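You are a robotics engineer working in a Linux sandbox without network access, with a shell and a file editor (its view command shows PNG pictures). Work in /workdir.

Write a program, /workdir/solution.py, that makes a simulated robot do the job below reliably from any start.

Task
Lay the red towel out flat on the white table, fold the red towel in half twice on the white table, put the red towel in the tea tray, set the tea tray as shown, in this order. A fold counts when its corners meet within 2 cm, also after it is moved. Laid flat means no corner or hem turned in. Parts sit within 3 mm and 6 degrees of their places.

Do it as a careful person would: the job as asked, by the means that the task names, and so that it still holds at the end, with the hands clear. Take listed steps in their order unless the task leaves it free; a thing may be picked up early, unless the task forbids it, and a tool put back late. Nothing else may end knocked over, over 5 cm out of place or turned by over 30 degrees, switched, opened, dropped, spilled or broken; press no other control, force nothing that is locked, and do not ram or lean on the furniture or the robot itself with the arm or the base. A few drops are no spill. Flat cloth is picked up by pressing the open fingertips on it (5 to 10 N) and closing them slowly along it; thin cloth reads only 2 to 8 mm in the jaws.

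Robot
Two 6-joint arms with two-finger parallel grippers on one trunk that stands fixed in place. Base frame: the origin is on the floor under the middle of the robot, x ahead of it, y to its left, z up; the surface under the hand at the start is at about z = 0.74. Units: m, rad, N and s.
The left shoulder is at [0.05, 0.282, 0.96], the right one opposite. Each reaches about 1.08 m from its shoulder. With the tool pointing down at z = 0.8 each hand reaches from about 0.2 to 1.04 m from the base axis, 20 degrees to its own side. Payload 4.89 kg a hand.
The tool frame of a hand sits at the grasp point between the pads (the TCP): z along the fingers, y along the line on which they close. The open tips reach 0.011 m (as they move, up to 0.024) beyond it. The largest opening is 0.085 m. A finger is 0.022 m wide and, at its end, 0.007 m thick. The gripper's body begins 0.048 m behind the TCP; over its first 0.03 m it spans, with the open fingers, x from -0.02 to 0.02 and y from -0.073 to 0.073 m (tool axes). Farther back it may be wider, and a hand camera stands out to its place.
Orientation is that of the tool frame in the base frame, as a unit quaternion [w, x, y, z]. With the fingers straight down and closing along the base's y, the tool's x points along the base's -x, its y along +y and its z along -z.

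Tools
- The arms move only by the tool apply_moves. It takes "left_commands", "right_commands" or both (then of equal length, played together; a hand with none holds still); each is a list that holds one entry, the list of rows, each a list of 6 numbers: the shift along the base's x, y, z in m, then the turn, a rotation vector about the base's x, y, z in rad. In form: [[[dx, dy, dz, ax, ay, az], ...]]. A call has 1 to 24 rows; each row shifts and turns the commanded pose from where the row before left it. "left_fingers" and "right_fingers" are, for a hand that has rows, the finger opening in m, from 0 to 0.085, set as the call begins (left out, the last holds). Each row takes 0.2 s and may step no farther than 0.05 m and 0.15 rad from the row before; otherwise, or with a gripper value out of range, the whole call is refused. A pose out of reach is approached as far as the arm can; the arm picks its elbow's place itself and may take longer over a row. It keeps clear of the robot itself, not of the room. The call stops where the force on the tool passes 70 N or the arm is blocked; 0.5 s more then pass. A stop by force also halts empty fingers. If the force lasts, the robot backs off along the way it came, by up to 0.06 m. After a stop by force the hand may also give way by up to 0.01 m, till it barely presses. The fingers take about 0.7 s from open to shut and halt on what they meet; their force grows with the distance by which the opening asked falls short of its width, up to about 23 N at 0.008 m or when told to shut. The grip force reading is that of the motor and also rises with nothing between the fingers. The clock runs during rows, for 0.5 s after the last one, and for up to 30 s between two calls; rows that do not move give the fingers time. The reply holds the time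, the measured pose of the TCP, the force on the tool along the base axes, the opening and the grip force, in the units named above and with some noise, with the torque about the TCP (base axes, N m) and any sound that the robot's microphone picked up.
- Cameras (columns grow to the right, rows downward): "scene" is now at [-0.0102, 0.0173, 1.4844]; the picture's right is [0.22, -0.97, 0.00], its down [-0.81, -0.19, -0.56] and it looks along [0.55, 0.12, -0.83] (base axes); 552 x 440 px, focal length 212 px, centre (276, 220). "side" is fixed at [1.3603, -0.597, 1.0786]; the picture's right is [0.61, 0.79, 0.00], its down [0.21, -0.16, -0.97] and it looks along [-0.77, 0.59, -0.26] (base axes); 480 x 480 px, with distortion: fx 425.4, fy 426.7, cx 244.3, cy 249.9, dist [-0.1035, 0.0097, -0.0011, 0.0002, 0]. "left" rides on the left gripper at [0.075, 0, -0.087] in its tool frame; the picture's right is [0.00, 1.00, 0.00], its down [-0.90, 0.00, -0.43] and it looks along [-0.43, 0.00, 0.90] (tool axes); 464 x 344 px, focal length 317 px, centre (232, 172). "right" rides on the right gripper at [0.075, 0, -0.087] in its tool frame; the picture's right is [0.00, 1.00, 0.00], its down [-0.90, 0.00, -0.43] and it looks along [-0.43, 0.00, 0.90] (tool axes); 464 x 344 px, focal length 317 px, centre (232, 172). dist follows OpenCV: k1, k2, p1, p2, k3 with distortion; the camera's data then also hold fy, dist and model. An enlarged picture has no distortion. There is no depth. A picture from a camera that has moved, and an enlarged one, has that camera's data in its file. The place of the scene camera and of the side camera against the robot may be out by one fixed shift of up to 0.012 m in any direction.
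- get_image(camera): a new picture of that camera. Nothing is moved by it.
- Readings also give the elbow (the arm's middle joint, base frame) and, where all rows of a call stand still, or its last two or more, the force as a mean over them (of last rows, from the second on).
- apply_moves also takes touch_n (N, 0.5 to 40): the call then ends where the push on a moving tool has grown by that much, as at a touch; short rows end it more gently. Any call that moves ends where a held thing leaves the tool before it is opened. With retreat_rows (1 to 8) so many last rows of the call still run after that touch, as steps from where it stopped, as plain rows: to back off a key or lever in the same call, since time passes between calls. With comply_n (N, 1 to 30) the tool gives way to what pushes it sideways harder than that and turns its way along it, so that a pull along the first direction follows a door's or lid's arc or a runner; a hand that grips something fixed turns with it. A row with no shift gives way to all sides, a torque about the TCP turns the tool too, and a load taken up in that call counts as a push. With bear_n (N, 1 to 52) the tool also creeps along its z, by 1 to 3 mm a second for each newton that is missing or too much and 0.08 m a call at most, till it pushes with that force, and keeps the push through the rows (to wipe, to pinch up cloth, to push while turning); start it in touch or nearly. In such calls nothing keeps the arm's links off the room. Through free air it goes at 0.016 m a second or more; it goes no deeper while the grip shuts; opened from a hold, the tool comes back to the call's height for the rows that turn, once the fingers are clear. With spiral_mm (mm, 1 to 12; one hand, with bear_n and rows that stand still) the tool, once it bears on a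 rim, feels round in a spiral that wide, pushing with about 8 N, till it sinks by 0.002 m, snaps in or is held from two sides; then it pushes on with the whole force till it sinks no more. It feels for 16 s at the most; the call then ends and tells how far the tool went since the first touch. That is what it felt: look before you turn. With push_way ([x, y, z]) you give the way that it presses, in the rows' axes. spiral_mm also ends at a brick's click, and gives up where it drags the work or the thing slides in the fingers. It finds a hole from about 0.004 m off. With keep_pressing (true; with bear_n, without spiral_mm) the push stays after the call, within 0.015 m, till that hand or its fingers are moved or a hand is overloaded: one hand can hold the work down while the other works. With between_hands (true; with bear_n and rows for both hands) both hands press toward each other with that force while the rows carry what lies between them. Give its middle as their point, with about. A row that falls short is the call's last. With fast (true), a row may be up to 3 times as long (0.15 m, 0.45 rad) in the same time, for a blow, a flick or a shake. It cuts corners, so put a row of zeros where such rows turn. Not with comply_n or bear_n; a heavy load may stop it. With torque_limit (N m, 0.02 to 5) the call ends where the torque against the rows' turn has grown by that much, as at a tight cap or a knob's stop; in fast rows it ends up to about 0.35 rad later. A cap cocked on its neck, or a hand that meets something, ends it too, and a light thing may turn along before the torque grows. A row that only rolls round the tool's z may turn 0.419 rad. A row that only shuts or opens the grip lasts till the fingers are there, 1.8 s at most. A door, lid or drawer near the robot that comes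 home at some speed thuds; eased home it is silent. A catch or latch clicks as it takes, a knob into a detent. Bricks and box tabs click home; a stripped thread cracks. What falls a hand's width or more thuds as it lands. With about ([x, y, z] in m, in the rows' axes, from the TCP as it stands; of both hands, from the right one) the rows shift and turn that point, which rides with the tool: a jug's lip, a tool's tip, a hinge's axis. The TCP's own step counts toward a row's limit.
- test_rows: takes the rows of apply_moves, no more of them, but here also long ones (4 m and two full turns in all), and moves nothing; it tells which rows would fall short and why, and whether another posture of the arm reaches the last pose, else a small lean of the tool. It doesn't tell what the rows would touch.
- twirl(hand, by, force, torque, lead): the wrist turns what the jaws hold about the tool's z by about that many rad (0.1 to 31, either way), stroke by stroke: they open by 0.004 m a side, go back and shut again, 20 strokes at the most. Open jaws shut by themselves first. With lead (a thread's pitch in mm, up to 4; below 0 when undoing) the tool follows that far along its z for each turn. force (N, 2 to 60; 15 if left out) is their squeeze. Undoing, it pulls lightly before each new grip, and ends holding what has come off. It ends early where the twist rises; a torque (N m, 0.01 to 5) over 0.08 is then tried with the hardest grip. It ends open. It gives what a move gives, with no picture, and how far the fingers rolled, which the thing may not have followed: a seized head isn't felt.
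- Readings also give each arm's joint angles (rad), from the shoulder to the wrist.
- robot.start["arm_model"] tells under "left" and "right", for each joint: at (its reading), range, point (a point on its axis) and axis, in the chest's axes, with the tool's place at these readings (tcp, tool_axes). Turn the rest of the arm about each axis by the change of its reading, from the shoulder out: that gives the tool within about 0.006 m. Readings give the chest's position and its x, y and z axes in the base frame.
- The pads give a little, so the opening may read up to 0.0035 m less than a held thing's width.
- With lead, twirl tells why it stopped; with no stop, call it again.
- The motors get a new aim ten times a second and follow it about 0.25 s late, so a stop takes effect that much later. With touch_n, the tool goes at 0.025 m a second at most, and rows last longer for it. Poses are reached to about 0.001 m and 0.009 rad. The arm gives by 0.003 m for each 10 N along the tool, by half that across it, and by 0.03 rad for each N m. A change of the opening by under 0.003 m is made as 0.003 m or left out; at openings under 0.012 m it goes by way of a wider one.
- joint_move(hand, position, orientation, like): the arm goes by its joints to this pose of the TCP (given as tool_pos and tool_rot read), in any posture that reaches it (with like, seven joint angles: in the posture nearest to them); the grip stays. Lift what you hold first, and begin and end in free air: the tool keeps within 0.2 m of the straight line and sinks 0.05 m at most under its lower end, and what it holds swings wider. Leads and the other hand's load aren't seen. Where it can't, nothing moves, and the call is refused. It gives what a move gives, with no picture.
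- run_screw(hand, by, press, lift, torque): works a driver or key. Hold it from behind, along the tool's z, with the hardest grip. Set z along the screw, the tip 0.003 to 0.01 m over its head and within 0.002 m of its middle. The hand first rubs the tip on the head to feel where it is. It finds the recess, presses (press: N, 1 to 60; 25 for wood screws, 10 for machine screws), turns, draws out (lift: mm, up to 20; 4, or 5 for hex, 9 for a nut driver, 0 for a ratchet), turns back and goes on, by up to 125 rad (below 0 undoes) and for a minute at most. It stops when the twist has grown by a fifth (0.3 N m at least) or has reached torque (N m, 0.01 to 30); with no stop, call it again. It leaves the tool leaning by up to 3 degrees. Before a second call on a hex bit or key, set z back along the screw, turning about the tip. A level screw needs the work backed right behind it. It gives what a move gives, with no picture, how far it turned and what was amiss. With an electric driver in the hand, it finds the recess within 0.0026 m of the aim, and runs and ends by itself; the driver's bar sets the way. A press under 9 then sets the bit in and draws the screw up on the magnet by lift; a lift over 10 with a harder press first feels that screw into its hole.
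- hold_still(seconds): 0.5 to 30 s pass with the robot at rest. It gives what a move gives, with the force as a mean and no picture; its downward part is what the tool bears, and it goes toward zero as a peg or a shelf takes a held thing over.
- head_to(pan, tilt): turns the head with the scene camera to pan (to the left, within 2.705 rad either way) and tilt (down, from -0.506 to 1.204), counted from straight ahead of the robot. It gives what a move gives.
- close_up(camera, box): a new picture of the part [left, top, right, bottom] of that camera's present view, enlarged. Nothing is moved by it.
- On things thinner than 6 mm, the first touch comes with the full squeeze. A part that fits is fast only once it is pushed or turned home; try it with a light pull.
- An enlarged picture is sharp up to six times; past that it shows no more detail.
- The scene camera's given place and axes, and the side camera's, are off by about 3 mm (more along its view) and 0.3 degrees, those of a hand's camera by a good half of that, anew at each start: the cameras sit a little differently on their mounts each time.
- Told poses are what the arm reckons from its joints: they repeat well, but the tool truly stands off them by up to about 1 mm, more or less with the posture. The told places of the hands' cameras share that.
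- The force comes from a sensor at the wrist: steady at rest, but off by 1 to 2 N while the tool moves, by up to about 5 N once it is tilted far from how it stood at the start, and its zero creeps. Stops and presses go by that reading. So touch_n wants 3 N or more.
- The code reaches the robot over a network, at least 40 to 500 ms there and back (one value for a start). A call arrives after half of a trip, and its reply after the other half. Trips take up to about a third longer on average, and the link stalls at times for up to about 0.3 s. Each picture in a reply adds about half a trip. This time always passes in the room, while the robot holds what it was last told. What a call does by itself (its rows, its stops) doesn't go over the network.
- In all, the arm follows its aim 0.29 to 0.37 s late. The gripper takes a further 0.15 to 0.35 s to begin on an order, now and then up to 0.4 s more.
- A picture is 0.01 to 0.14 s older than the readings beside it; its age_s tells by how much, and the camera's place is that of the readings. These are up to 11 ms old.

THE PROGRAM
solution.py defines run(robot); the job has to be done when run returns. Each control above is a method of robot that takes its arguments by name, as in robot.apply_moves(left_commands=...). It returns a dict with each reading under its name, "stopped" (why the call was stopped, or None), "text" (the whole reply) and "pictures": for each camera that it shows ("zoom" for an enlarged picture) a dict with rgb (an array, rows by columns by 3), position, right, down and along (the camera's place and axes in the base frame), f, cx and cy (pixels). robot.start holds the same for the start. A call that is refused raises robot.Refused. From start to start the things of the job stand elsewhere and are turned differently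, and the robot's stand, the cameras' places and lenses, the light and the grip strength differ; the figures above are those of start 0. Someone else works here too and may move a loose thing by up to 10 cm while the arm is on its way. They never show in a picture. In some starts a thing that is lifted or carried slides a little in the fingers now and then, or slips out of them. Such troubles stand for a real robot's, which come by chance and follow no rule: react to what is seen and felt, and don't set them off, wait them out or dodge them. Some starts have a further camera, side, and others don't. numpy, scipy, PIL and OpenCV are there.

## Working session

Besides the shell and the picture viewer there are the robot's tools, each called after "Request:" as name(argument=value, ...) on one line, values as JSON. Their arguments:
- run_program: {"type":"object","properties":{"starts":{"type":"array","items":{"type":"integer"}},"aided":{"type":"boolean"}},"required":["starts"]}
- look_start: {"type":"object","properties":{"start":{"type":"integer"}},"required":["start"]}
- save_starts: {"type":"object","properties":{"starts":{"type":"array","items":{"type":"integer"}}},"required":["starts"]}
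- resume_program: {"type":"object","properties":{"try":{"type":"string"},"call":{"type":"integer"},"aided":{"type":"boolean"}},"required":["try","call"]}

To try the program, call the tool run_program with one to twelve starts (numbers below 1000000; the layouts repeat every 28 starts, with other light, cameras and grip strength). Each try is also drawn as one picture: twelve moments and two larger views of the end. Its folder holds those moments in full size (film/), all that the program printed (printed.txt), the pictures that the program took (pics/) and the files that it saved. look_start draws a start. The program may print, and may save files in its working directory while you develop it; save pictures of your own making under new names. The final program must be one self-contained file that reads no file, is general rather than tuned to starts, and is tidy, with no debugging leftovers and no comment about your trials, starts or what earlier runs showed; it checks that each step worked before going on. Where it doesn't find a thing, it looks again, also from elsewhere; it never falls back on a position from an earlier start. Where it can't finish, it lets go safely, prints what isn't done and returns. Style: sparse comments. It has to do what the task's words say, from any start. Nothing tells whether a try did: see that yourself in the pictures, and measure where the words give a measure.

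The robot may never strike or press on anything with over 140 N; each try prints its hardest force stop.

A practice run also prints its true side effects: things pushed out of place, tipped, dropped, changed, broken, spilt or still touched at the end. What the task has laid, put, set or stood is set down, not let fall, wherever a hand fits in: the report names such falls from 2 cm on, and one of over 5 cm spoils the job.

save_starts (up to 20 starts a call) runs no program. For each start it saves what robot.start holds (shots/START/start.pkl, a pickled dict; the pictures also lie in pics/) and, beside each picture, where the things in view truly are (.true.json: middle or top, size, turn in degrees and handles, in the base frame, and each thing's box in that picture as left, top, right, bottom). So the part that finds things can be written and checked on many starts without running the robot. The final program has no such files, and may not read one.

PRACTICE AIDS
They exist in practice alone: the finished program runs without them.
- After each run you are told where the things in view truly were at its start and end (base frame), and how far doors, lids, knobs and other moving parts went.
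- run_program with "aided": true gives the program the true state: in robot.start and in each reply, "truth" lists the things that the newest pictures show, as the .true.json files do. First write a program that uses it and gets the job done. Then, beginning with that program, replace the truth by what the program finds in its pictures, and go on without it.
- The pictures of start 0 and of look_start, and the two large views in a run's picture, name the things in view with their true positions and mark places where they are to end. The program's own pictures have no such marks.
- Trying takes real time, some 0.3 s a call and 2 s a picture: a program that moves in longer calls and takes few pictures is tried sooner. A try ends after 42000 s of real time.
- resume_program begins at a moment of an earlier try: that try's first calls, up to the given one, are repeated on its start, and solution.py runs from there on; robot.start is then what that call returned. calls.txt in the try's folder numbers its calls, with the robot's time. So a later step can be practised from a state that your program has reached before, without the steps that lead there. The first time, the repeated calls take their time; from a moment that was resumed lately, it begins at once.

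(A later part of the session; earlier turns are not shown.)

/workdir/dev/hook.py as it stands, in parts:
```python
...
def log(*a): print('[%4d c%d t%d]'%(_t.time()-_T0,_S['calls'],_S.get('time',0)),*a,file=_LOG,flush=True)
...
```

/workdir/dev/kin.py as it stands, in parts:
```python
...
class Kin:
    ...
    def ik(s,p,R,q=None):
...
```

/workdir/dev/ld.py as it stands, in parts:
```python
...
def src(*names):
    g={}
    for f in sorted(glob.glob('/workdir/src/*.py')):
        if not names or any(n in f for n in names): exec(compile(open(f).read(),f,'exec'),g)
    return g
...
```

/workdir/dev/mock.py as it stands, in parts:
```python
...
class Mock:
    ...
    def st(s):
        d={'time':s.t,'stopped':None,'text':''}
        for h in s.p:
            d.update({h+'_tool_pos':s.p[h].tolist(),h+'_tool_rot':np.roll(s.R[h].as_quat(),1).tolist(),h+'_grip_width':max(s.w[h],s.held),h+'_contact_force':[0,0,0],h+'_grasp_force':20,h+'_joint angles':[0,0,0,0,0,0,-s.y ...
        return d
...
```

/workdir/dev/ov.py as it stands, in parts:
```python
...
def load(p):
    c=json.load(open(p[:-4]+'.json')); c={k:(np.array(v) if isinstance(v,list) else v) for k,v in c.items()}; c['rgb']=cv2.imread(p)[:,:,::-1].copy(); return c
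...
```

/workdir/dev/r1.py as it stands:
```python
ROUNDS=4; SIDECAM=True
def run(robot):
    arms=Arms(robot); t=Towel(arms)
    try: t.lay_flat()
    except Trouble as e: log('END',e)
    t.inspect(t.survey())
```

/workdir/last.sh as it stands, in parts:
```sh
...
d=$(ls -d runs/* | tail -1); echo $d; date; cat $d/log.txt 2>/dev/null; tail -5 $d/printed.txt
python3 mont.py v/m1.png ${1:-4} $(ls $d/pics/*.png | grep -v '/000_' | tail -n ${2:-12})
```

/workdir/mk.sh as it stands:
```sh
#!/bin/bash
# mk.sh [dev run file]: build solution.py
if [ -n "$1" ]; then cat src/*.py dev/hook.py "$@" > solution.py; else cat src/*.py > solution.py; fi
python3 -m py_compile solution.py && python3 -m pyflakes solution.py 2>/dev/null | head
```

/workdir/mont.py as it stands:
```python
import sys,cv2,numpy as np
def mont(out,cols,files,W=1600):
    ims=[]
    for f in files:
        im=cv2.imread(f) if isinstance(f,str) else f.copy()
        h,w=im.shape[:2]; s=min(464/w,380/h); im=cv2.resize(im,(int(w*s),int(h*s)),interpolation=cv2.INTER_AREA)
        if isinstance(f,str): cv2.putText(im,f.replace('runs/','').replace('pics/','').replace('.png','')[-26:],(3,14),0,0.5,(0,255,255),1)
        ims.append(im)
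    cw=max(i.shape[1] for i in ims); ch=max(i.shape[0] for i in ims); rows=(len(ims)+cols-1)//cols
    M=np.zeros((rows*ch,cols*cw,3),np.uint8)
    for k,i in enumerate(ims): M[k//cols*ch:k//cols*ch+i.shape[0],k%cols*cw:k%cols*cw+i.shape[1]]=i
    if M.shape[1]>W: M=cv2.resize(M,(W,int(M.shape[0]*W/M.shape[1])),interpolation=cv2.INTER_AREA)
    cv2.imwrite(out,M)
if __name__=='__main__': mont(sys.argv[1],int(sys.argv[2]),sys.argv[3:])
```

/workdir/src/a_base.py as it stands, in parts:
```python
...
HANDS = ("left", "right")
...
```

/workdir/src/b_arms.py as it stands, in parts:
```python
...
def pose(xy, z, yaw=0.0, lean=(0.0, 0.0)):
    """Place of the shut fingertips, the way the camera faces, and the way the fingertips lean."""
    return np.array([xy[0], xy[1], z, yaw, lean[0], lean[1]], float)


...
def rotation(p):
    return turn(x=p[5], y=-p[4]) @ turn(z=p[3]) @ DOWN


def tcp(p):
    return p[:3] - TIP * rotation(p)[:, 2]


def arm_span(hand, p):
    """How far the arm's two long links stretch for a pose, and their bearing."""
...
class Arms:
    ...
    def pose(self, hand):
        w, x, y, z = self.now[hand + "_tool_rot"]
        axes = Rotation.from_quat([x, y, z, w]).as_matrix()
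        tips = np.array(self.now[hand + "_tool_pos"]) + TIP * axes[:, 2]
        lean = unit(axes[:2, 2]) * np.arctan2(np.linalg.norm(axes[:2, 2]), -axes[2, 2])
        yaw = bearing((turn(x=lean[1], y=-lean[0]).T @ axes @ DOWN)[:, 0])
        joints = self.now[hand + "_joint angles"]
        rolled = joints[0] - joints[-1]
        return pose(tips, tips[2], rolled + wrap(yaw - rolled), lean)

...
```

Request:
run_program(starts=[0,2,3], aided=true)

```text
start 0: the program crashed; ended at 46 s after 21 calls; force stops 0; side effects: none; picture: runs/032_start0/film.png
truly, at the start (base frame, m): red towel middle [0.93, -0.049, 0.768], its own corners [[0.955, -0.044, 0.741], [1.036, -0.049, 0.741], [0.87, -0.022, 0.755], [0.772, -0.105, 0.743]], 17% lying open; white table top [0.87, 0.085, 0.74], turned 0.0 degrees; tea tray top [0.395, -0.138, 0.744], turned 0.0 degrees; glass holder middle [0.287, 0.107, 0.755], turned 26.0 degrees; gold-rimmed tea glass middle [0.281, 0.184, 0.78], turned -85.0 degrees; glass holder middle [0.367, 0.111, 0.755], turned -7.0 degrees; gold-rimmed tea glass middle [0.378, 0.196, 0.78], turned -30.0 degrees; glass holder middle [0.515, 0.098, 0.755], turned 3.0 degrees; gold-rimmed tea glass middle [0.469, 0.184, 0.78], turned 67.0 degrees; sugar shaker middle [0.591, 0.19, 0.772], turned -4.0 degrees; tea tray leaflet middle [0.44, 0.344, 0.873], turned 0.0 degrees; tea tray middle [0.395, -0.095, 0.752], turned 0.0 degrees; upholstery button middle [0.52, 0.5, 0.806], turned 90.0 degrees; button press lever middle [0.375, 0.582, 1.125], turned to -0.0 degrees (shut 0.0, open 80.0); upholstery button middle [0.52, 0.545, 0.806], turned 90.0 degrees; button press ram middle [0.36, 0.55, 0.896], slid to 0.0 (shut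 0.0, open 0.042)
truly, at the end (base frame, m): red towel middle [0.793, -0.165, 0.745], its own corners [[0.758, -0.044, 0.742], [0.9, 0.073, 0.741], [0.728, -0.296, 0.715], [0.711, -0.296, 0.632]], 36% lying open; white table top [0.87, 0.085, 0.74], turned 0.0 degrees; tea tray top [0.395, -0.138, 0.744], turned 0.0 degrees; glass holder middle [0.287, 0.107, 0.755], turned 26.0 degrees; gold-rimmed tea glass middle [0.281, 0.184, 0.78], turned -85.0 degrees; glass holder middle [0.367, 0.111, 0.755], turned -7.0 degrees; gold-rimmed tea glass middle [0.378, 0.196, 0.78], turned -30.0 degrees; glass holder middle [0.515, 0.098, 0.755], turned 3.0 degrees; gold-rimmed tea glass middle [0.469, 0.184, 0.78], turned 67.0 degrees; sugar shaker middle [0.591, 0.19, 0.772], turned -4.0 degrees
truly, parts that move: button press lever turns from 0 (shut) to 80 (open) degrees: -0 at the start, -0 to -0 on the way, -0 at the end; button press ram slides from 0 (shut) to 42 (open) mm: 0 at the start, 0 to 0 on the way, 0 at the end
Trying again: the left hand fell short
Traceback (most recent call last):
  File "solution.py", line 623, in run
    t.inspect(t.survey())
              ~~~~~~~~^^
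  File "solution.py", line 587, in w
    try: r=f(self,*a,**k)
           ~^^^^^^^^^^^^^
  File "solution.py", line 364, in survey
    self.arms.travel({"left": self.park(), "right": pose((0.65, y), 1.14, lean=(0.2, 0))},
    ~~~~~~~~~~~~~~~~^^^^^^^^^^^^^^^^^^^^^^^^^^^^^^^^^^^^^^^^^^^^^^^^^^^^^^^^^^^^^^^^^^^^^^
  File "solution.py", line 252, in travel
    self.move(paths, **options)
    ~~~~~~~~~^^^^^^^^^^^^^^^^^^
  File "solution.py", line 230, in move
    raise Trouble(f"the {hand} hand fell short")
<run_path>.Trouble: the left hand fell short

start 2: the program crashed; ended at 47 s after 18 calls; force stops 0; side effects: none; picture: runs/032_start2/film.png
truly, at the start (base frame, m): red towel middle [0.93, -0.099, 0.768], its own corners [[0.955, -0.094, 0.741], [1.036, -0.099, 0.741], [0.87, -0.072, 0.755], [0.772, -0.155, 0.743]], 17% lying open; white table top [0.87, 0.035, 0.74], turned 0.0 degrees; tea tray top [0.395, -0.188, 0.744], turned 0.0 degrees; glass holder middle [0.251, 0.057, 0.755], turned -169.0 degrees; gold-rimmed tea glass middle [0.256, 0.137, 0.78], turned 135.0 degrees; glass holder middle [0.344, 0.059, 0.755], turned -13.0 degrees; gold-rimmed tea glass middle [0.34, 0.137, 0.78], turned -141.0 degrees; glass holder middle [0.415, 0.14, 0.755], turned -179.0 degrees; gold-rimmed tea glass middle [0.523, 0.148, 0.78], turned -92.0 degrees; sugar shaker middle [0.516, 0.071, 0.772], turned 171.0 degrees; hex nut middle [0.686, 0.458, 0.809], turned 93.0 degrees; hex nut middle [0.642, 0.46, 0.809], turned 89.0 degrees; hex nut middle [0.686, 0.495, 0.809], turned 92.0 degrees; hex nut middle [0.64, 0.493, 0.809], turned 90.0 degrees; fixings tray middle [0.66, 0.52, 0.82], turned 90.0 degrees; hex nut middle [0.685,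 0.53, 0.809], turned 92.0 degrees
truly, at the end (base frame, m): red towel middle [0.773, -0.25, 0.737], its own corners [[0.82, -0.086, 0.741], [0.847, -0.066, 0.745], [0.676, -0.32, 0.741], [0.723, -0.328, 0.577]], 28% lying open; white table top [0.87, 0.035, 0.74], turned 0.0 degrees; tea tray top [0.395, -0.188, 0.744], turned 0.0 degrees; glass holder middle [0.251, 0.057, 0.755], turned -169.0 degrees; gold-rimmed tea glass middle [0.256, 0.137, 0.78], turned 135.0 degrees; glass holder middle [0.344, 0.059, 0.755], turned -13.0 degrees; gold-rimmed tea glass middle [0.34, 0.137, 0.78], turned -141.0 degrees; glass holder middle [0.415, 0.14, 0.755], turned -179.0 degrees; gold-rimmed tea glass middle [0.523, 0.148, 0.78], turned -92.0 degrees; sugar shaker middle [0.516, 0.071, 0.772], turned 171.0 degrees
truly, parts that move: button press lever turns from 0 (shut) to 80 (open) degrees: -0 at the start, -0 to -0 on the way, -0 at the end
Trying again: the left hand fell short
Traceback (most recent call last):
  File "solution.py", line 623, in run
    t.inspect(t.survey())
              ~~~~~~~~^^
  File "solution.py", line 587, in w
    try: r=f(self,*a,**k)
           ~^^^^^^^^^^^^^
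  File "solution.py", line 364, in survey
    self.arms.travel({"left": self.park(), "right": pose((0.65, y), 1.14, lean=(0.2, 0))},
    ~~~~~~~~~~~~~~~~^^^^^^^^^^^^^^^^^^^^^^^^^^^^^^^^^^^^^^^^^^^^^^^^^^^^^^^^^^^^^^^^^^^^^^
  File "solution.py", line 252, in travel
    self.move(paths, **options)
    ~~~~~~~~~^^^^^^^^^^^^^^^^^^
  File "solution.py", line 230, in move
    raise Trouble(f"the {hand} hand fell short")
<run_path>.Trouble: the left hand fell short

start 3: the program crashed; ended at 46 s after 21 calls; force stops 0; side effects: none; picture: runs/032_start3/film.png
truly, at the start (base frame, m): red towel middle [0.93, -0.049, 0.768], its own corners [[0.955, -0.044, 0.741], [1.036, -0.049, 0.741], [0.87, -0.022, 0.755], [0.772, -0.105, 0.743]], 17% lying open; white table top [0.87, 0.085, 0.74], turned 0.0 degrees; tea tray top [0.395, -0.138, 0.744], turned 0.0 degrees; glass holder middle [0.258, 0.108, 0.755], turned 6.0 degrees; gold-rimmed tea glass middle [0.267, 0.186, 0.78], turned 19.0 degrees; glass holder middle [0.345, 0.126, 0.755], turned -89.0 degrees; gold-rimmed tea glass middle [0.366, 0.192, 0.78], turned 1.0 degrees; glass holder middle [0.462, 0.113, 0.755], turned -5.0 degrees; gold-rimmed tea glass middle [0.496, 0.181, 0.78], turned -5.0 degrees; sugar shaker middle [0.633, 0.188, 0.772], turned 1.0 degrees; hex nut middle [0.686, 0.508, 0.809], turned 93.0 degrees; hex nut middle [0.642, 0.51, 0.809], turned 89.0 degrees; tea tray leaflet middle [0.435, 0.338, 0.873], turned -1.0 degrees; hex nut middle [0.64, 0.543, 0.809], turned 90.0 degrees; hex nut middle [0.686, 0.545, 0.809], turned 92.0 degrees; upholstery button middle [0.52, 0.5, 0.806], turned 90.0 degrees
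truly, at the end (base frame, m): red towel middle [0.778, -0.141, 0.753], its own corners [[0.778, -0.037, 0.741], [0.862, 0.092, 0.741], [0.713, -0.307, 0.721], [0.779, -0.279, 0.684]], 34% lying open; white table top [0.87, 0.085, 0.74], turned 0.0 degrees; tea tray top [0.395, -0.138, 0.744], turned 0.0 degrees; glass holder middle [0.258, 0.108, 0.755], turned 6.0 degrees; gold-rimmed tea glass middle [0.267, 0.186, 0.78], turned 19.0 degrees; glass holder middle [0.345, 0.126, 0.755], turned -89.0 degrees; gold-rimmed tea glass middle [0.366, 0.192, 0.78], turned 1.0 degrees; glass holder middle [0.462, 0.113, 0.755], turned -5.0 degrees; gold-rimmed tea glass middle [0.496, 0.181, 0.78], turned -5.0 degrees; sugar shaker middle [0.633, 0.188, 0.772], turned 1.0 degrees
truly, parts that move: button press lever turns from 0 (shut) to 80 (open) degrees: -0 at the start, -0 to -0 on the way, -0 at the end
Trying again: the left hand fell short
Traceback (most recent call last):
  File "solution.py", line 623, in run
    t.inspect(t.survey())
              ~~~~~~~~^^
  File "solution.py", line 587, in w
    try: r=f(self,*a,**k)
           ~^^^^^^^^^^^^^
  File "solution.py", line 364, in survey
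    self.arms.travel({"left": self.park(), "right": pose((0.65, y), 1.14, lean=(0.2, 0))},
    ~~~~~~~~~~~~~~~~^^^^^^^^^^^^^^^^^^^^^^^^^^^^^^^^^^^^^^^^^^^^^^^^^^^^^^^^^^^^^^^^^^^^^^
  File "solution.py", line 252, in travel
    self.move(paths, **options)
    ~~~~~~~~~^^^^^^^^^^^^^^^^^^
  File "solution.py", line 230, in move
    raise Trouble(f"the {hand} hand fell short")
<run_path>.Trouble: the left hand fell short
```

```bash
cd /workdir && cat runs/032_start0/log.txt; cat runs/032_start0/calls.txt; ls runs/032_start0 runs/032_start0/pics; python3 -c "
import pickle
for n in (0,2,3):
    d=pickle.load(open('shots/%d/start.pkl'%n,'rb')); print([d[k] for k in d if 'joint' in k or 'tool_pos' in k or 'tool_rot' in k])"
```

```text
[   2 c2 t2] < survey O(0.201)  TRUE [[0.955, -0.044, 0.741], [1.036, -0.049, 0.741], [0.87, -0.022, 0.755], [0.772, -0.105, 0.743]] top 0.814 open 0.17
[   2 c2 t2] > open_out O(0.201)
[   2 c2 t2] > take {r:C(0.774,-0.101 in0.60 a80)} O(0.201)
[   6 c4 t5] > pinch {r:[0.794, -0.083, 0.742, 0.808, -0.0, -0.0]} 0.033 8
[  68 c8 t18] < pinch [right] w 0.0852 0.0032 
[ 149 c12 t30] < left_view O(0.491)  TRUE [[0.76, -0.042, 0.742], [0.9, 0.076, 0.741], [0.733, -0.317, 0.742], [0.74, -0.298, 0.988]] top 1.002 open 0.31
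[ 149 c12 t30] > take {l:C(0.901,0.076 in-1.67 a94)} O(0.491)
[ 168 c14 t33] > pinch {l:[0.898, 0.047, 0.742, -1.66, -0.009, -0.1]} 0.033 8
[ 207 c17 t39] ! pinch the left hand fell short
[ 207 c17 t39] ! take the left hand fell short
[ 207 c17 t39] ! open_out the left hand fell short
[ 207 c17 t39] > let_go
[ 224 c19 t42] ! let_go the left hand fell short
[ 224 c19 t42] END the left hand fell short
[ 238 c21 t45] ! survey the left hand fell short
1 2.4 s apply_moves
2 2.5 s get_image
3 5.9 s apply_moves
4 6.1 s get_image
5 8.8 s apply_moves
6 10.4 s apply_moves
7 16.8 s apply_moves
8 18.0 s apply_moves
9 22.2 s apply_moves
10 26.6 s apply_moves
11 30.5 s apply_moves
12 30.6 s get_image
13 33.3 s apply_moves
14 33.5 s get_image
15 37.5 s apply_moves
16 38.5 s apply_moves
17 39.5 s apply_moves
18 41.6 s apply_moves
19 42.6 s apply_moves
20 44.9 s apply_moves
21 45.9 s apply_moves
runs/032_start0:
calls.txt
film
film.png
log.txt
o_001_1.png
o_002_2.png
o_003_1.png
o_004_2.png
pics
printed.txt
solution.py

runs/032_start0/pics:
000_left.json
000_left.png
000_right.json
000_right.png
000_scene.json
000_scene.png
000_side.json
000_side.png
002_right.json
002_right.png
005_right.json
005_right.png
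016_left.json
016_left.png
018_left.json
018_left.png
[[0.5908, 0.2485, 1.0699], [0.001, 0.0, 1.0, 0.0], [0.07, 0.131, 0.0, 1.618, 1.751, 1.571, 0.07], [0.5386, -0.1544, 1.035], [0.001, -0.001, 1.0, 0.0], [0.26, 0.124, 0.0, 1.717, 1.843, 1.571, 0.258]]
[[0.7398, 0.3129, 1.057], [0.0, 0.0, 1.0, 0.0], [-0.038, 0.452, 0.0, 1.23, 1.682, 1.571, -0.04], [0.653, -0.2822, 0.9642], [0.0, 0.0, 1.0, 0.0], [0.007, 0.323, 0.0, 1.66, 1.983, 1.571, 0.007]]
[[0.6656, 0.3206, 1.0671], [0.0, 0.0, 1.0, -0.001], [-0.058, 0.267, 0.0, 1.461, 1.726, 1.569, -0.058], [0.5194, -0.2106, 1.07], [0.0, 0.0, 1.0, 0.0], [0.159, 0.003, 0.0, 1.754, 1.758, 1.571, 0.159]]
```

View /workdir/runs/032_start0/film.png

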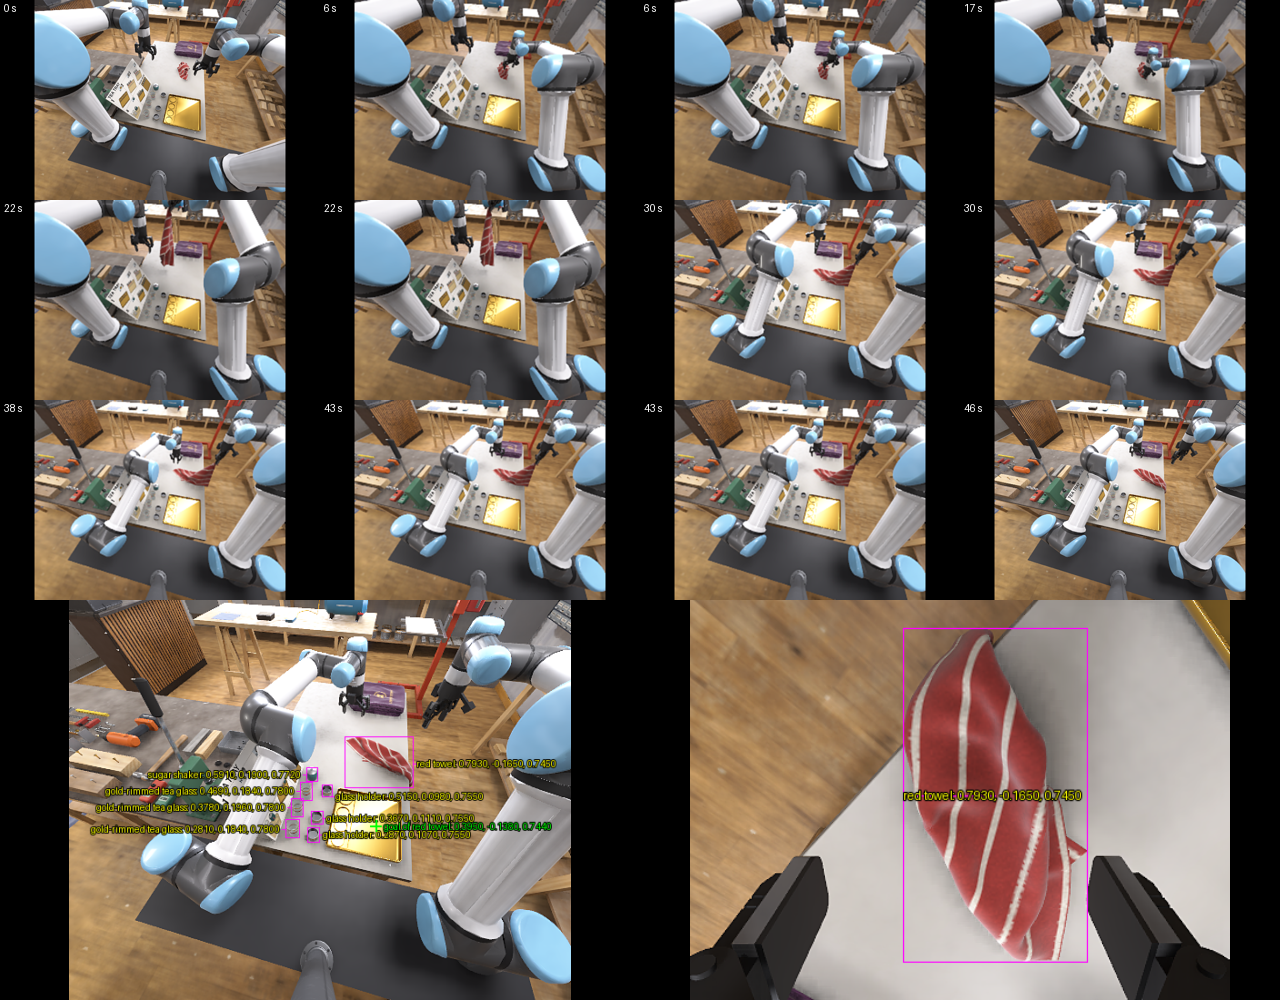

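```bash
cd /workdir && cat > dev/t.py <<'EOF'
from ld import *
import pickle
from kin import Kin
g=src(); globals().update(g)
d=pickle.load(open('shots/0/start.pkl','rb'))
for h in HANDS:
    print([ (j['at'],j['range']) for j in d['arm_model'][h]['joints']] if 'joints' in d['arm_model'][h] else d['arm_model'][h])
    K=Kin(d['arm_model'][h],np.array([0,0,0.96]))
    for yaw,lean in ((0,(0,0)),(-1,(0,0)),(1,(0,0)),(1,(0.7,0)),(1,(0.7,0.5)),(1,(0,-0.4))):
        p=pose((0.85,0),0.8,yaw,lean); q,ok=K.ik(tcp(p),rotation(p)); print(h,yaw,lean,np.round(q,2),ok,round(arm_span(h,p)[1],2))
EOF
python3 dev/t.py
```

```text
{'at': [0.06946, 0.13073, 0.0, 1.61844, 1.75022, 1.57027, 0.06946], 'range': [[-2.96706, 2.96706], [-1.65806, 1.95477], [0.0, 0.0], [0.03491, 2.86234], [-1.15192, 4.76475], [-2.96706, 2.96706], [-3.05433, 3.05433]], 'point': [[0.06, 0.42, 0.0], [0.0504, 0.2823, 0.0], [0.0504, 0.2823, 0.0], [0.1148, 0.4092, 0.4214], [0.4996, 0.3824, 0.3519], [0.4908, 0.2557, 0.3519], [0.5907, 0.2487, 0.252]], 'axis': [[0.0, 0.0, -1.0], [0.0695, 0.9976, 0.0], [0.0, 0.0, 0.0], [0.0695, 0.9976, 0.0], [-0.0695, -0.9976, 0.0], [0.9976, -0.0695, 0.0011], [-0.0011, 0.0006, 1.0]], 'slides': [False, False, False, False, False, False, False], 'tcp': [0.5908, 0.2486, 0.1099], 'tool_axes': [[-1.0, 0.0001, -0.0011], [0.0001, 1.0, -0.0006], [0.0011, -0.0006, -1.0]]}
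left 0 (0, 0) [0.34 1.2  0.   0.5  1.7  1.57 0.34] True -0.34
left -1 (0, 0) [ 0.34  1.2   0.    0.5   1.7   1.57 -0.66] True -0.34
left 1 (0, 0) [0.34 1.2  0.   0.5  1.7  1.57 1.34] True -0.34
left 1 (0.7, 0) [0.42 0.99 0.   1.28 2.92 1.83 1.33] True -0.42
left 1 (0.7, 0.5) [0.55 1.15 0.   0.97 2.54 2.34 1.37] True -0.55
left 1 (0, -0.4) [0.22 1.06 0.   0.85 2.   1.18 1.24] True -0.22
{'at': [0.2597, 0.12409, 0.0, 1.71723, 1.84237, 1.57149, 0.25813], 'range': [[-2.96706, 2.96706], [-1.65806, 1.95477], [0.0, 0.0], [0.03491, 2.86234], [-1.15192, 4.76475], [-2.96706, 2.96706], [-3.05433, 3.05433]], 'point': [[0.06, -0.42, 0.0], [0.0246, -0.2866, 0.0], [0.0246, -0.2866, 0.0], [0.1091, -0.3997, 0.4217], [0.4742, -0.3028, 0.3169], [0.4416, -0.18, 0.3169], [0.5383, -0.1544, 0.217]], 'axis': [[0.0, 0.0, 1.0], [-0.2567, 0.9665, 0.0], [0.0, 0.0, 0.0], [-0.2567, 0.9665, 0.0], [0.2567, -0.9665, 0.0], [-0.9665, -0.2567, -0.0009], [0.0011, -0.0004, -1.0]], 'slides': [False, False, False, False, False, False, False], 'tcp': [0.5385, -0.1544, 0.075], 'tool_axes': [[-1.0, -0.0015, -0.0011], [-0.0015, 1.0, -0.0004], [0.0011, -0.0004, -1.0]]}
right 0 (0, 0) [0.34 1.2  0.   0.5  1.7  1.57 0.34] True 0.34
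right -1 (0, 0) [0.34 1.2  0.   0.5  1.7  1.57 1.34] True 0.34
right 1 (0, 0) [ 0.34  1.2   0.    0.5   1.7   1.57 -0.66] True 0.34
right 1 (0.7, 0) [ 0.42  0.99  0.    1.28  2.92  1.83 -0.67] True 0.42
right 1 (0.7, 0.5) [ 0.26  0.99  0.    1.43  3.24  1.3  -0.62] True 0.26
right 1 (0, -0.4) [ 0.44  1.58  0.    0.18  1.07  1.93 -0.53] False 0.44
```

```bash
cd /workdir && sed -i 's/rolled = joints\[0\] - joints\[-1\]/rolled = SIDE[hand] * (joints[-1] - joints[0])/' src/b_arms.py && sed -i "s/-s.yaw\[h\]\]/s.yaw[h]*(1 if h=='left' else -1)]/" dev/mock.py && ./mk.sh dev/r1.py && cat > om.sh <<'EOF'
#!/bin/bash
# om.sh cols files... : montage of small outline drawings
python3 - "$@" <<'PY'
import sys,cv2,numpy as np,re
cols=int(sys.argv[1]); ims=[]
for f in sys.argv[2:]:
    im=cv2.imread(f)
    if im.shape[0]>260: s=250/im.shape[0]; im=cv2.resize(im,None,fx=s,fy=s,interpolation=cv2.INTER_AREA)
    b=np.zeros((250,336,3),np.uint8); im=im[:250,:336]; b[:im.shape[0],:im.shape[1]]=im
    cv2.putText(b,re.sub(r'runs/|pics/|start|\.png','',f),(3,244),0,0.45,(0,255,255),1); ims.append(b)
while len(ims)%cols: ims.append(np.zeros_like(ims[0]))
cv2.imwrite('v/m1.png',np.vstack([np.hstack(ims[i:i+cols]) for i in range(0,len(ims),cols)]))
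PY
EOF
chmod +x om.sh; ./om.sh 4 runs/032_start*/o_*.png; grep -h "take\|pinch\|left_view" runs/032_start{2,3}/log.txt
```

```text
[   3 c2 t2] > take {r:C(0.775,-0.152 in0.66 a80)} O(0.197)
[   7 c4 t7] > pinch {r:[0.794, -0.132, 0.742, 0.845, -0.0, -0.0]} 0.033 8
[  72 c8 t20] < pinch [right] w 0.0850 0.0023 
[ 137 c12 t33] < left_view O(0.335)  TRUE [[0.82, -0.085, 0.741], [0.846, -0.065, 0.744], [0.681, -0.324, 0.771], [0.727, -0.354, 0.977]] top 1.007 open 0.21
[ 137 c12 t33] > take {l:C(0.846,-0.067 in-1.71 a97)} O(0.335)
[ 166 c15 t41] ! take the left hand fell short
[   2 c2 t2] > take {r:C(0.772,-0.100 in0.65 a79)} O(0.200)
[   6 c4 t5] > pinch {r:[0.792, -0.083, 0.742, 0.841, -0.0, -0.0]} 0.033 8
[  65 c8 t18] < pinch [right] w 0.0853 0.0020 
[ 130 c12 t30] < left_view O(0.341)  TRUE [[0.778, -0.036, 0.741], [0.864, 0.093, 0.741], [0.712, -0.319, 0.76], [0.719, -0.301, 0.993]] top 1.001 open 0.24
[ 130 c12 t30] > take {l:C(0.862,0.093 in-1.62 a93)} O(0.341)
[ 143 c14 t33] > pinch {l:[0.862, 0.065, 0.742, -1.604, 0.008, 0.25]} 0.033 8
[ 172 c17 t39] ! pinch the left hand fell short
[ 172 c17 t39] ! take the left hand fell short
```

View /workdir/v/m1.png

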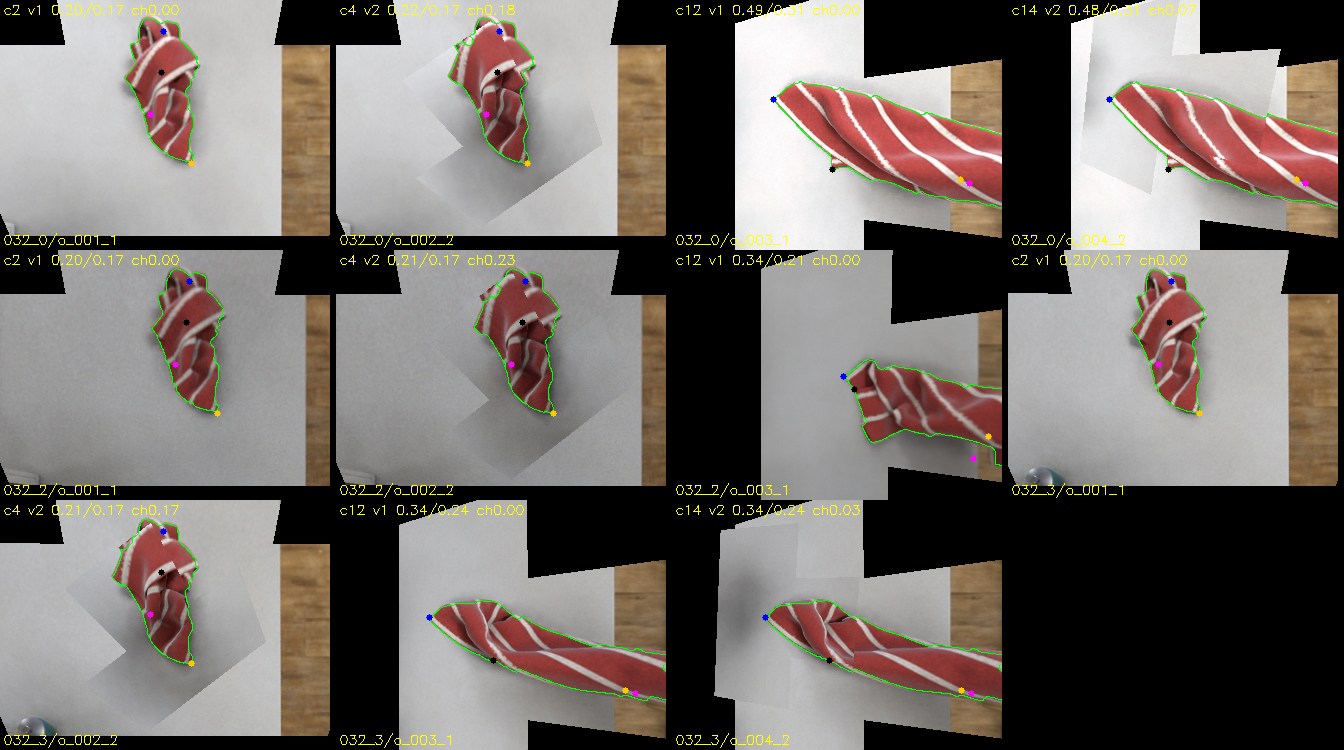

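Request:
run_program(starts=[0,2,3], aided=true)

```text
start 0: the program ran to its end; ended at 171 s after 68 calls; force stops 0; side effects: none; picture: runs/033_start0/film.png
truly, at the start (base frame, m): red towel middle [0.93, -0.049, 0.768], its own corners [[0.955, -0.044, 0.741], [1.036, -0.049, 0.741], [0.87, -0.022, 0.755], [0.772, -0.105, 0.743]], 17% lying open; white table top [0.87, 0.085, 0.74], turned 0.0 degrees; tea tray top [0.395, -0.138, 0.744], turned 0.0 degrees; glass holder middle [0.287, 0.107, 0.755], turned 26.0 degrees; gold-rimmed tea glass middle [0.281, 0.184, 0.78], turned -85.0 degrees; glass holder middle [0.367, 0.111, 0.755], turned -7.0 degrees; gold-rimmed tea glass middle [0.378, 0.196, 0.78], turned -30.0 degrees; glass holder middle [0.515, 0.098, 0.755], turned 3.0 degrees; gold-rimmed tea glass middle [0.469, 0.184, 0.78], turned 67.0 degrees; sugar shaker middle [0.591, 0.19, 0.772], turned -4.0 degrees; tea tray leaflet middle [0.44, 0.344, 0.873], turned 0.0 degrees; tea tray middle [0.395, -0.095, 0.752], turned 0.0 degrees; upholstery button middle [0.52, 0.5, 0.806], turned 90.0 degrees; button press lever middle [0.375, 0.582, 1.125], turned to -0.0 degrees (shut 0.0, open 80.0); upholstery button middle [0.52, 0.545, 0.806], turned 90.0 degrees; button press ram middle [0.36, 0.55, 0.896], slid to 0.0 (shut 0.0, open 0.042)
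truly, at the end (base frame, m): red towel middle [0.847, 0.151, 0.764], its own corners [[0.917, 0.132, 0.791], [0.791, 0.09, 0.741], [0.802, 0.155, 0.741], [0.922, 0.217, 0.744]], 14% lying open; white table top [0.87, 0.085, 0.74], turned 0.0 degrees; tea tray top [0.395, -0.138, 0.744], turned 0.0 degrees; glass holder middle [0.287, 0.107, 0.755], turned 26.0 degrees; gold-rimmed tea glass middle [0.281, 0.184, 0.78], turned -85.0 degrees; glass holder middle [0.367, 0.111, 0.755], turned -7.0 degrees; gold-rimmed tea glass middle [0.378, 0.196, 0.78], turned -30.0 degrees; glass holder middle [0.515, 0.098, 0.755], turned 3.0 degrees; gold-rimmed tea glass middle [0.469, 0.184, 0.78], turned 67.0 degrees; sugar shaker middle [0.591, 0.19, 0.772], turned -4.0 degrees
truly, parts that move: button press lever turns from 0 (shut) to 80 (open) degrees: -0 at the start, -0 to -0 on the way, -0 at the end; button press ram slides from 0 (shut) to 42 (open) mm: 0 at the start, 0 to 0 on the way, 0 at the end
Trying again: the towel slipped out of the fingers
Trying again: a corner is not where it was
Trying again: a corner is not where it was

start 2: the program ran to its end; ended at 407 s after 156 calls; force stops 0; side effects: none; picture: runs/033_start2/film.png
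truly, at the start (base frame, m): red towel middle [0.93, -0.099, 0.768], its own corners [[0.955, -0.094, 0.741], [1.036, -0.099, 0.741], [0.87, -0.072, 0.755], [0.772, -0.155, 0.743]], 17% lying open; white table top [0.87, 0.035, 0.74], turned 0.0 degrees; tea tray top [0.395, -0.188, 0.744], turned 0.0 degrees; glass holder middle [0.251, 0.057, 0.755], turned -169.0 degrees; gold-rimmed tea glass middle [0.256, 0.137, 0.78], turned 135.0 degrees; glass holder middle [0.344, 0.059, 0.755], turned -13.0 degrees; gold-rimmed tea glass middle [0.34, 0.137, 0.78], turned -141.0 degrees; glass holder middle [0.415, 0.14, 0.755], turned -179.0 degrees; gold-rimmed tea glass middle [0.523, 0.148, 0.78], turned -92.0 degrees; sugar shaker middle [0.516, 0.071, 0.772], turned 171.0 degrees; hex nut middle [0.686, 0.458, 0.809], turned 93.0 degrees; hex nut middle [0.642, 0.46, 0.809], turned 89.0 degrees; hex nut middle [0.686, 0.495, 0.809], turned 92.0 degrees; hex nut middle [0.64, 0.493, 0.809], turned 90.0 degrees; fixings tray middle [0.66, 0.52, 0.82], turned 90.0 degrees; hex nut middle [0.685, 0.53, 0.809], turned 92.0 degrees
truly, at the end (base frame, m): red towel middle [0.89, -0.037, 0.746], its own corners [[0.699, 0.167, 0.741], [0.971, 0.137, 0.745], [1.005, -0.294, 0.741], [0.919, -0.057, 0.751]], 49% lying open; white table top [0.87, 0.035, 0.74], turned 0.0 degrees; tea tray top [0.395, -0.188, 0.744], turned 0.0 degrees; glass holder middle [0.251, 0.057, 0.755], turned -169.0 degrees; gold-rimmed tea glass middle [0.256, 0.137, 0.78], turned 135.0 degrees; glass holder middle [0.344, 0.059, 0.755], turned -13.0 degrees; gold-rimmed tea glass middle [0.34, 0.137, 0.78], turned -141.0 degrees; glass holder middle [0.415, 0.14, 0.755], turned -179.0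 degrees; gold-rimmed tea glass middle [0.523, 0.148, 0.78], turned -92.0 degrees; sugar shaker middle [0.516, 0.071, 0.772], turned 171.0 degrees
truly, parts that move: button press lever turns from 0 (shut) to 80 (open) degrees: -0 at the start, -0 to -0 on the way, -0 at the end
Trying again: stopped in row 2 (left hand): the held thing left the tool; the commanded pose is now the measured one

start 3: the program ran to its end; ended at 251 s after 106 calls; force stops 0; side effects: none; picture: runs/033_start3/film.png
truly, at the start (base frame, m): red towel middle [0.93, -0.049, 0.768], its own corners [[0.955, -0.044, 0.741], [1.036, -0.049, 0.741], [0.87, -0.022, 0.755], [0.772, -0.105, 0.743]], 17% lying open; white table top [0.87, 0.085, 0.74], turned 0.0 degrees; tea tray top [0.395, -0.138, 0.744], turned 0.0 degrees; glass holder middle [0.258, 0.108, 0.755], turned 6.0 degrees; gold-rimmed tea glass middle [0.267, 0.186, 0.78], turned 19.0 degrees; glass holder middle [0.345, 0.126, 0.755], turned -89.0 degrees; gold-rimmed tea glass middle [0.366, 0.192, 0.78], turned 1.0 degrees; glass holder middle [0.462, 0.113, 0.755], turned -5.0 degrees; gold-rimmed tea glass middle [0.496, 0.181, 0.78], turned -5.0 degrees; sugar shaker middle [0.633, 0.188, 0.772], turned 1.0 degrees; hex nut middle [0.686, 0.508, 0.809], turned 93.0 degrees; hex nut middle [0.642, 0.51, 0.809], turned 89.0 degrees; tea tray leaflet middle [0.435, 0.338, 0.873], turned -1.0 degrees; hex nut middle [0.64, 0.543, 0.809], turned 90.0 degrees; hex nut middle [0.686, 0.545, 0.809], turned 92.0 degrees; upholstery button middle [0.52, 0.5, 0.806], turned 90.0 degrees
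truly, at the end (base frame, m): red towel middle [0.887, -0.025, 0.751], its own corners [[0.711, 0.081, 0.743], [0.977, -0.054, 0.768], [0.748, -0.155, 0.743], [1.063, -0.152, 0.746]], 40% lying open; white table top [0.87, 0.085, 0.74], turned 0.0 degrees; tea tray top [0.395, -0.138, 0.744], turned 0.0 degrees; glass holder middle [0.258, 0.108, 0.755], turned 6.0 degrees; gold-rimmed tea glass middle [0.267, 0.186, 0.78], turned 19.0 degrees; glass holder middle [0.345, 0.126, 0.755], turned -89.0 degrees; gold-rimmed tea glass middle [0.366, 0.192, 0.78], turned 1.0 degrees; glass holder middle [0.462, 0.113, 0.755], turned -5.0 degrees; gold-rimmed tea glass middle [0.496, 0.181, 0.78], turned -5.0 degrees; sugar shaker middle [0.633, 0.188, 0.772], turned 1.0 degrees
truly, parts that move: button press lever turns from 0 (shut) to 80 (open) degrees: -0 at the start, -0 to -0 on the way, -0 at the end
Trying again: the towel slipped out of the fingers
Trying again: stopped in row 2 (right hand): the held thing left the tool; the commanded pose is now the measured one
```

```bash
cd /workdir; cat > lg.py <<'EOF'
import sys,re
for f in sys.argv[1:]:
    print('##',f)
    for l in open(f if f.endswith('txt') else f+'/log.txt'):
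        if re.search(r'> pinch|> take|stop: stopped in row \d+ \(\w+ hand\): (the push|touch)|! (open_out|lay_by_hem)',l): continue
        l=re.sub(r'^\[ *\d+ ','[',l).replace(', ',',').replace('; the commanded pose is now the measured one','').replace('0.','.').replace('  ',' ')
        l=re.sub(r',\.74[0-4]\]',']',l)
        print(l.rstrip()[:230])
EOF
python3 lg.py runs/033_start0 runs/033_start2 runs/033_start3; tail -qn1 runs/033_start*/log.txt | cut -c1-20
```

```text
## runs/033_start0
[c2 t2] < survey O(.201) TRUE [[.955,-.044],[1.036,-.049],[.87,-.022,.755],[.772,-.105]] top .814 open .17
[c2 t2] > open_out O(.201)
[c8 t18] < pinch [right] w .0852 .0020
[c12 t30] < left_view O(.313) TRUE [[.817,-.025],[.817,.004],[.735,-.203,.765],[.717,-.298,.989]] top 1.0 open .2
[c18 t45] < pinch [left] w .0020 .0020
[c20 t54]  stop: stopped in row 13 (right hand): the force on the tool changed by as much as was asked; the commanded pose now
[c21 t54] < stretch .4446 w .0020 .0020 TRUE [[.879,.158,1.022],[.909,.117],[.851,-.026,.978],[.898,-.291,.992]] top 1.029 open .16
[c25 t64] < left_view O(.514) TRUE [[.751,.141,.754],[.908,.106],[.711,-.029],[.742,-.299]] top .78 open .48
[c31 t81] < pinch [left] w .0020 .0020
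[c31 t81] > lay_by_hem 1
[c33 t89]  stop: stopped in row 6 (right hand): the force on the tool changed by as much as was asked; the commanded pose now l
[c34 t89] < stretch .3773 w .0020 .0020 TRUE [[.723,.072],[.725,.162,.912],[.67,.004,.948],[.761,-.228,1.035]] top 1.078 open .17
[c41 t106] < survey O(.550) TRUE [[.686,.11,.749],[.883,.216],[.833,.03,.752],[1.027,-.17,.746]] top .771 open .5
[c41 t106] > open_out O(.550)
[c47 t118] < pinch [right] w .0852 .0016
[c48 t122] > let_go
[c51 t128] < survey O(.169) TRUE [[.917,.132,.791],[.791,.09],[.802,.155],[.922,.217]] top .805 open .14
[c51 t128] > open_out O(.169)
[c54 t136] ! take a corner is not where it was
[c54 t136] > let_go
[c58 t147] < survey O(.170) TRUE [[.917,.132,.791],[.791,.09],[.802,.155],[.922,.217]] top .805 open .14
[c58 t147] > open_out O(.170)
[c61 t155] ! take a corner is not where it was
[c61 t155] > let_go
[c62 t158] END the towel does not lie flat
[c65 t165] < survey O(.169) TRUE [[.917,.132,.791],[.791,.09],[.802,.155],[.922,.217]] top .805 open .14
[c68 t169] < inspect O(.136) TRUE [[.917,.132,.791],[.791,.09],[.802,.155],[.922,.217]] top .805 open .14
## runs/033_start2
[c2 t2] < survey O(.198) TRUE [[.955,-.094],[1.036,-.099],[.87,-.072,.755],[.772,-.155]] top .814 open .17
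[c2 t2] > open_out O(.198)
[c8 t20] < pinch [right] w .0850 .0023
[c12 t33] < left_view O(.350) TRUE [[.827,-.106],[.845,-.067],[.699,-.295,.768],[.722,-.351,.978]] top 1.007 open .23
[c18 t47] < pinch [] w .0000 .0023
[c24 t59] < pinch [] w .0000 .0023
[c30 t71] < pinch [left] w .0020 .0023
[c32 t83]  stop: stopped in row 20 (right hand): the force on the tool changed by as much as was asked; the commanded pose now
[c33 t83] < stretch .5036 w .0020 .0023 TRUE [[.875,-.034,.791],[.874,.13,1.047],[.855,-.231,.829],[.886,-.422,.997]] top 1.047 open .19
[c37 t94] < left_view O(.418) TRUE [[.921,-.052],[.745,.102],[.859,-.252],[.736,-.421,.747]] top .783 open .42
[c43 t109] < pinch [left] w .0020 .0023
[c43 t109] > lay_by_hem 1
[c45 t116]  stop: stopped in row 7 (right hand): the force on the tool changed by as much as was asked; the commanded pose now l
[c46 t116] < stretch .4063 w .0020 .0023 TRUE [[.76,.124,1.05],[.702,.121,.794],[.746,-.327,.82],[.758,-.313,1.033]] top 1.072 open .15
[c53 t136] < survey O(.998) TRUE [[1.0,.137],[.69,.131],[.716,-.323],[.992,-.282]] top .756 open .95
[c56 t141] < inspect O(1.003) TRUE [[1.0,.137],[.69,.131],[.716,-.323],[.992,-.282]] top .756 open .95
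[c63 t161]  stop: stopped in row 2 (left hand): the held thing left the tool
[c63 t161] ! pinch stopped in row 2 (left hand): the held thing left the tool
[c63 t161] ! take stopped in row 2 (left hand): the held thing left the tool
[c63 t161] > let_go
[c69 t178] < survey O(.466) TRUE [[.947,.135],[.776,-.128],[.701,-.197],[.957,-.235]] top .788 open .46
[c69 t178] > open_out O(.466)
[c75 t191] < pinch [right] w .0850 .0051
[c79 t205] < left_view O(.311) TRUE [[.78,.053,.747],[.849,-.144],[.722,-.345,.994],[.751,-.356,.769]] top 1.011 open .2
[c85 t217] < pinch [left] w .0023 .0047
[c87 t227]  stop: stopped in row 12 (right hand): the force on the tool changed by as much as was asked; the commanded pose now
[c88 t227] < stretch .5277 w .0023 .0047 TRUE [[.881,.125,1.027],[.882,-.058,.807],[.877,-.449,1.019],[.875,-.252,.835]] top 1.041 open .12
[c92 t238] < left_view O(.391) TRUE [[.761,.103,.746],[.891,-.068,.746],[.726,-.447,.771],[.857,-.266]] top .786 open .41
[c98 t257] < pinch [] w .0000 .0047
[c104 t269] < pinch [left] w .0020 .0047
[c104 t269] > lay_by_hem 1
[c106 t276]  stop: stopped in row 5 (right hand): the force on the tool changed by as much as was asked; the commanded pose now l
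[c107 t276] < stretch .3848 w .0020 .0039 TRUE [[.698,.149,.806],[.769,.126,1.05],[.757,-.298,1.058],[.737,-.052,.936]] top 1.08 open .17
[c114 t296] < survey O(.502) TRUE [[.717,.178],[1.01,.139],[1.004,-.288],[.9,-.042]] top .763 open .51
[c114 t296] > open_out O(.502)
[c120 t311] < pinch [right] w .0846 .0031
[c124 t325] < left_view O(.417) TRUE [[.717,.041,.756],[.811,-.186],[.731,-.354,.987],[.749,-.326,.758]] top 1.01 open .24
[c130 t339] < pinch [left] w .0027 .0031
[c132 t349]  stop: stopped in row 14 (right hand): the force on the tool changed by as much as was asked; the commanded pose now
[c133 t349] < stretch .5195 w .0027 .0031 TRUE [[.865,.136,1.03],[.895,-.055,.812],[.889,-.439,1.011],[.872,-.235,.83]] top 1.042 open .11
[c137 t360] < left_view O(.411) TRUE [[.771,.106,.76],[.899,-.066,.745],[.74,-.439,.763],[.856,-.254]] top .789 open .43
[c143 t374] < pinch [left] w .0020 .0031
[c143 t374] > lay_by_hem 1
[c145 t381]  stop: stopped in row 6 (right hand): the force on the tool changed by as much as was asked; the commanded pose now l
[c146 t381] < stretch .3945 w .0016 .0031 TRUE [[.717,.14,.794],[.745,.1,1.03],[.766,-.3,1.051],[.728,-.066,.955]] top 1.075 open .16
[c151 t395] END the towel does not lie flat
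[c153 t400] < survey O(.480) TRUE [[.699,.167],[.971,.137,.745],[1.005,-.294],[.919,-.057,.751]] top .771 open .49
[c156 t405] < inspect O(.494) TRUE [[.699,.167],[.971,.137,.745],[1.005,-.294],[.919,-.057,.751]] top .771 open .49
## runs/033_start3
[c2 t2] < survey O(.200) TRUE [[.955,-.044],[1.036,-.049],[.87,-.022,.755],[.772,-.105]] top .814 open .17
[c2 t2] > open_out O(.200)
[c8 t13] < pinch [right] w .0853 .0020
[c12 t25] < left_view O(.334) TRUE [[.806,-.043],[.853,-.008,.745],[.702,-.238,.766],[.733,-.3,.983]] top 1.004 open .24
[c18 t36] < pinch [left] w .0020 .0020
[c21 t48] < stretch .5302 w .0016 .0020 TRUE [[.856,-.011,.787],[.885,.144,.99],[.851,-.189,.848],[.882,-.394,1.001]] top 1.037 open .19
[c22 t53] > let_go
[c28 t69] < survey O(.343) TRUE [[.912,.073],[.717,.0],[.921,-.083,.77],[.711,-.169]] top .799 open .31
[c28 t69] > open_out O(.343)
[c34 t85] < pinch [right] w .0853 .0040
[c38 t98] < left_view O(.487) TRUE [[.787,-.113],[.731,.074],[.79,-.247],[.725,-.288,1.003]] top 1.007 open .31
[c44 t109] < pinch [left] w .0020 .0036
[c47 t120] < stretch .5295 w .0020 .0036 TRUE [[.91,-.017,.805],[.901,.157,.993],[.884,-.21,.81],[.873,-.393,1.01]] top 1.033 open .19
[c51 t129] < left_view O(.529) TRUE [[.93,-.035],[.662,.108],[.897,-.242],[.724,-.393,.76]] top .783 open .52
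[c57 t145] < pinch [left] w .0024 .0036
[c57 t145] > lay_by_hem 1
[c59 t152]  stop: stopped in row 7 (right hand): the force on the tool changed by as much as was asked; the commanded pose now l
[c60 t152] < stretch .4093 w .0024 .0036 TRUE [[.76,.179,1.06],[.704,.179,.798],[.79,-.234,.796],[.75,-.267,1.047]] top 1.073 open .12
[c67 t169] < survey O(1.011) TRUE [[1.0,.184,.745],[.691,.173],[.717,-.283],[1.003,-.262]] top .756 open .96
[c70 t173] < inspect O(1.013) TRUE [[1.0,.184,.745],[.691,.173],[.717,-.283],[1.003,-.262]] top .756 open .96
[c77 t190] < pinch [left,right] w .0016 .0027
[c77 t190] > lay_by_hem -1
[c79 t196]  stop: stopped in row 4 (right hand): the force on the tool changed by as much as was asked; the commanded pose now l
[c80 t196] < stretch .4225 w .0016 .0027 TRUE [[.9,.171,.783],[.873,.15,1.032],[.86,-.285,1.07],[.895,-.278,.788]] top 1.07 open .11
[c87 t212] < survey O(1.034) TRUE [[.985,.187,.745],[.683,.163],[.676,-.271,.746],[.989,-.266,.748]] top .755 open .96
[c90 t216] < inspect O(1.032) TRUE [[.985,.187,.745],[.683,.163],[.676,-.271,.746],[.989,-.266,.748]] top .755 open .96
[c97 t229]  stop: stopped in row 2 (right hand): the held thing left the tool
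[c97 t229] ! pinch stopped in row 2 (right hand): the held thing left the tool
[c97 t229] ! take stopped in row 2 (right hand): the held thing left the tool
[c97 t229] > let_go
[c101 t243] END the towel does not lie flat
[c103 t246] < survey O(.432) TRUE [[.711,.081],[.977,-.054,.768],[.748,-.155],[1.063,-.152,.746]] top .793 open .4
[c106 t250] < inspect O(.447) TRUE [[.711,.081],[.977,-.054,.768],[.748,-.155],[1.063,-.152,.746]] top .793 open .4
[ 497 c68 t169] < in
[1446 c156 t405] < i
[ 846 c106 t250] < i
```

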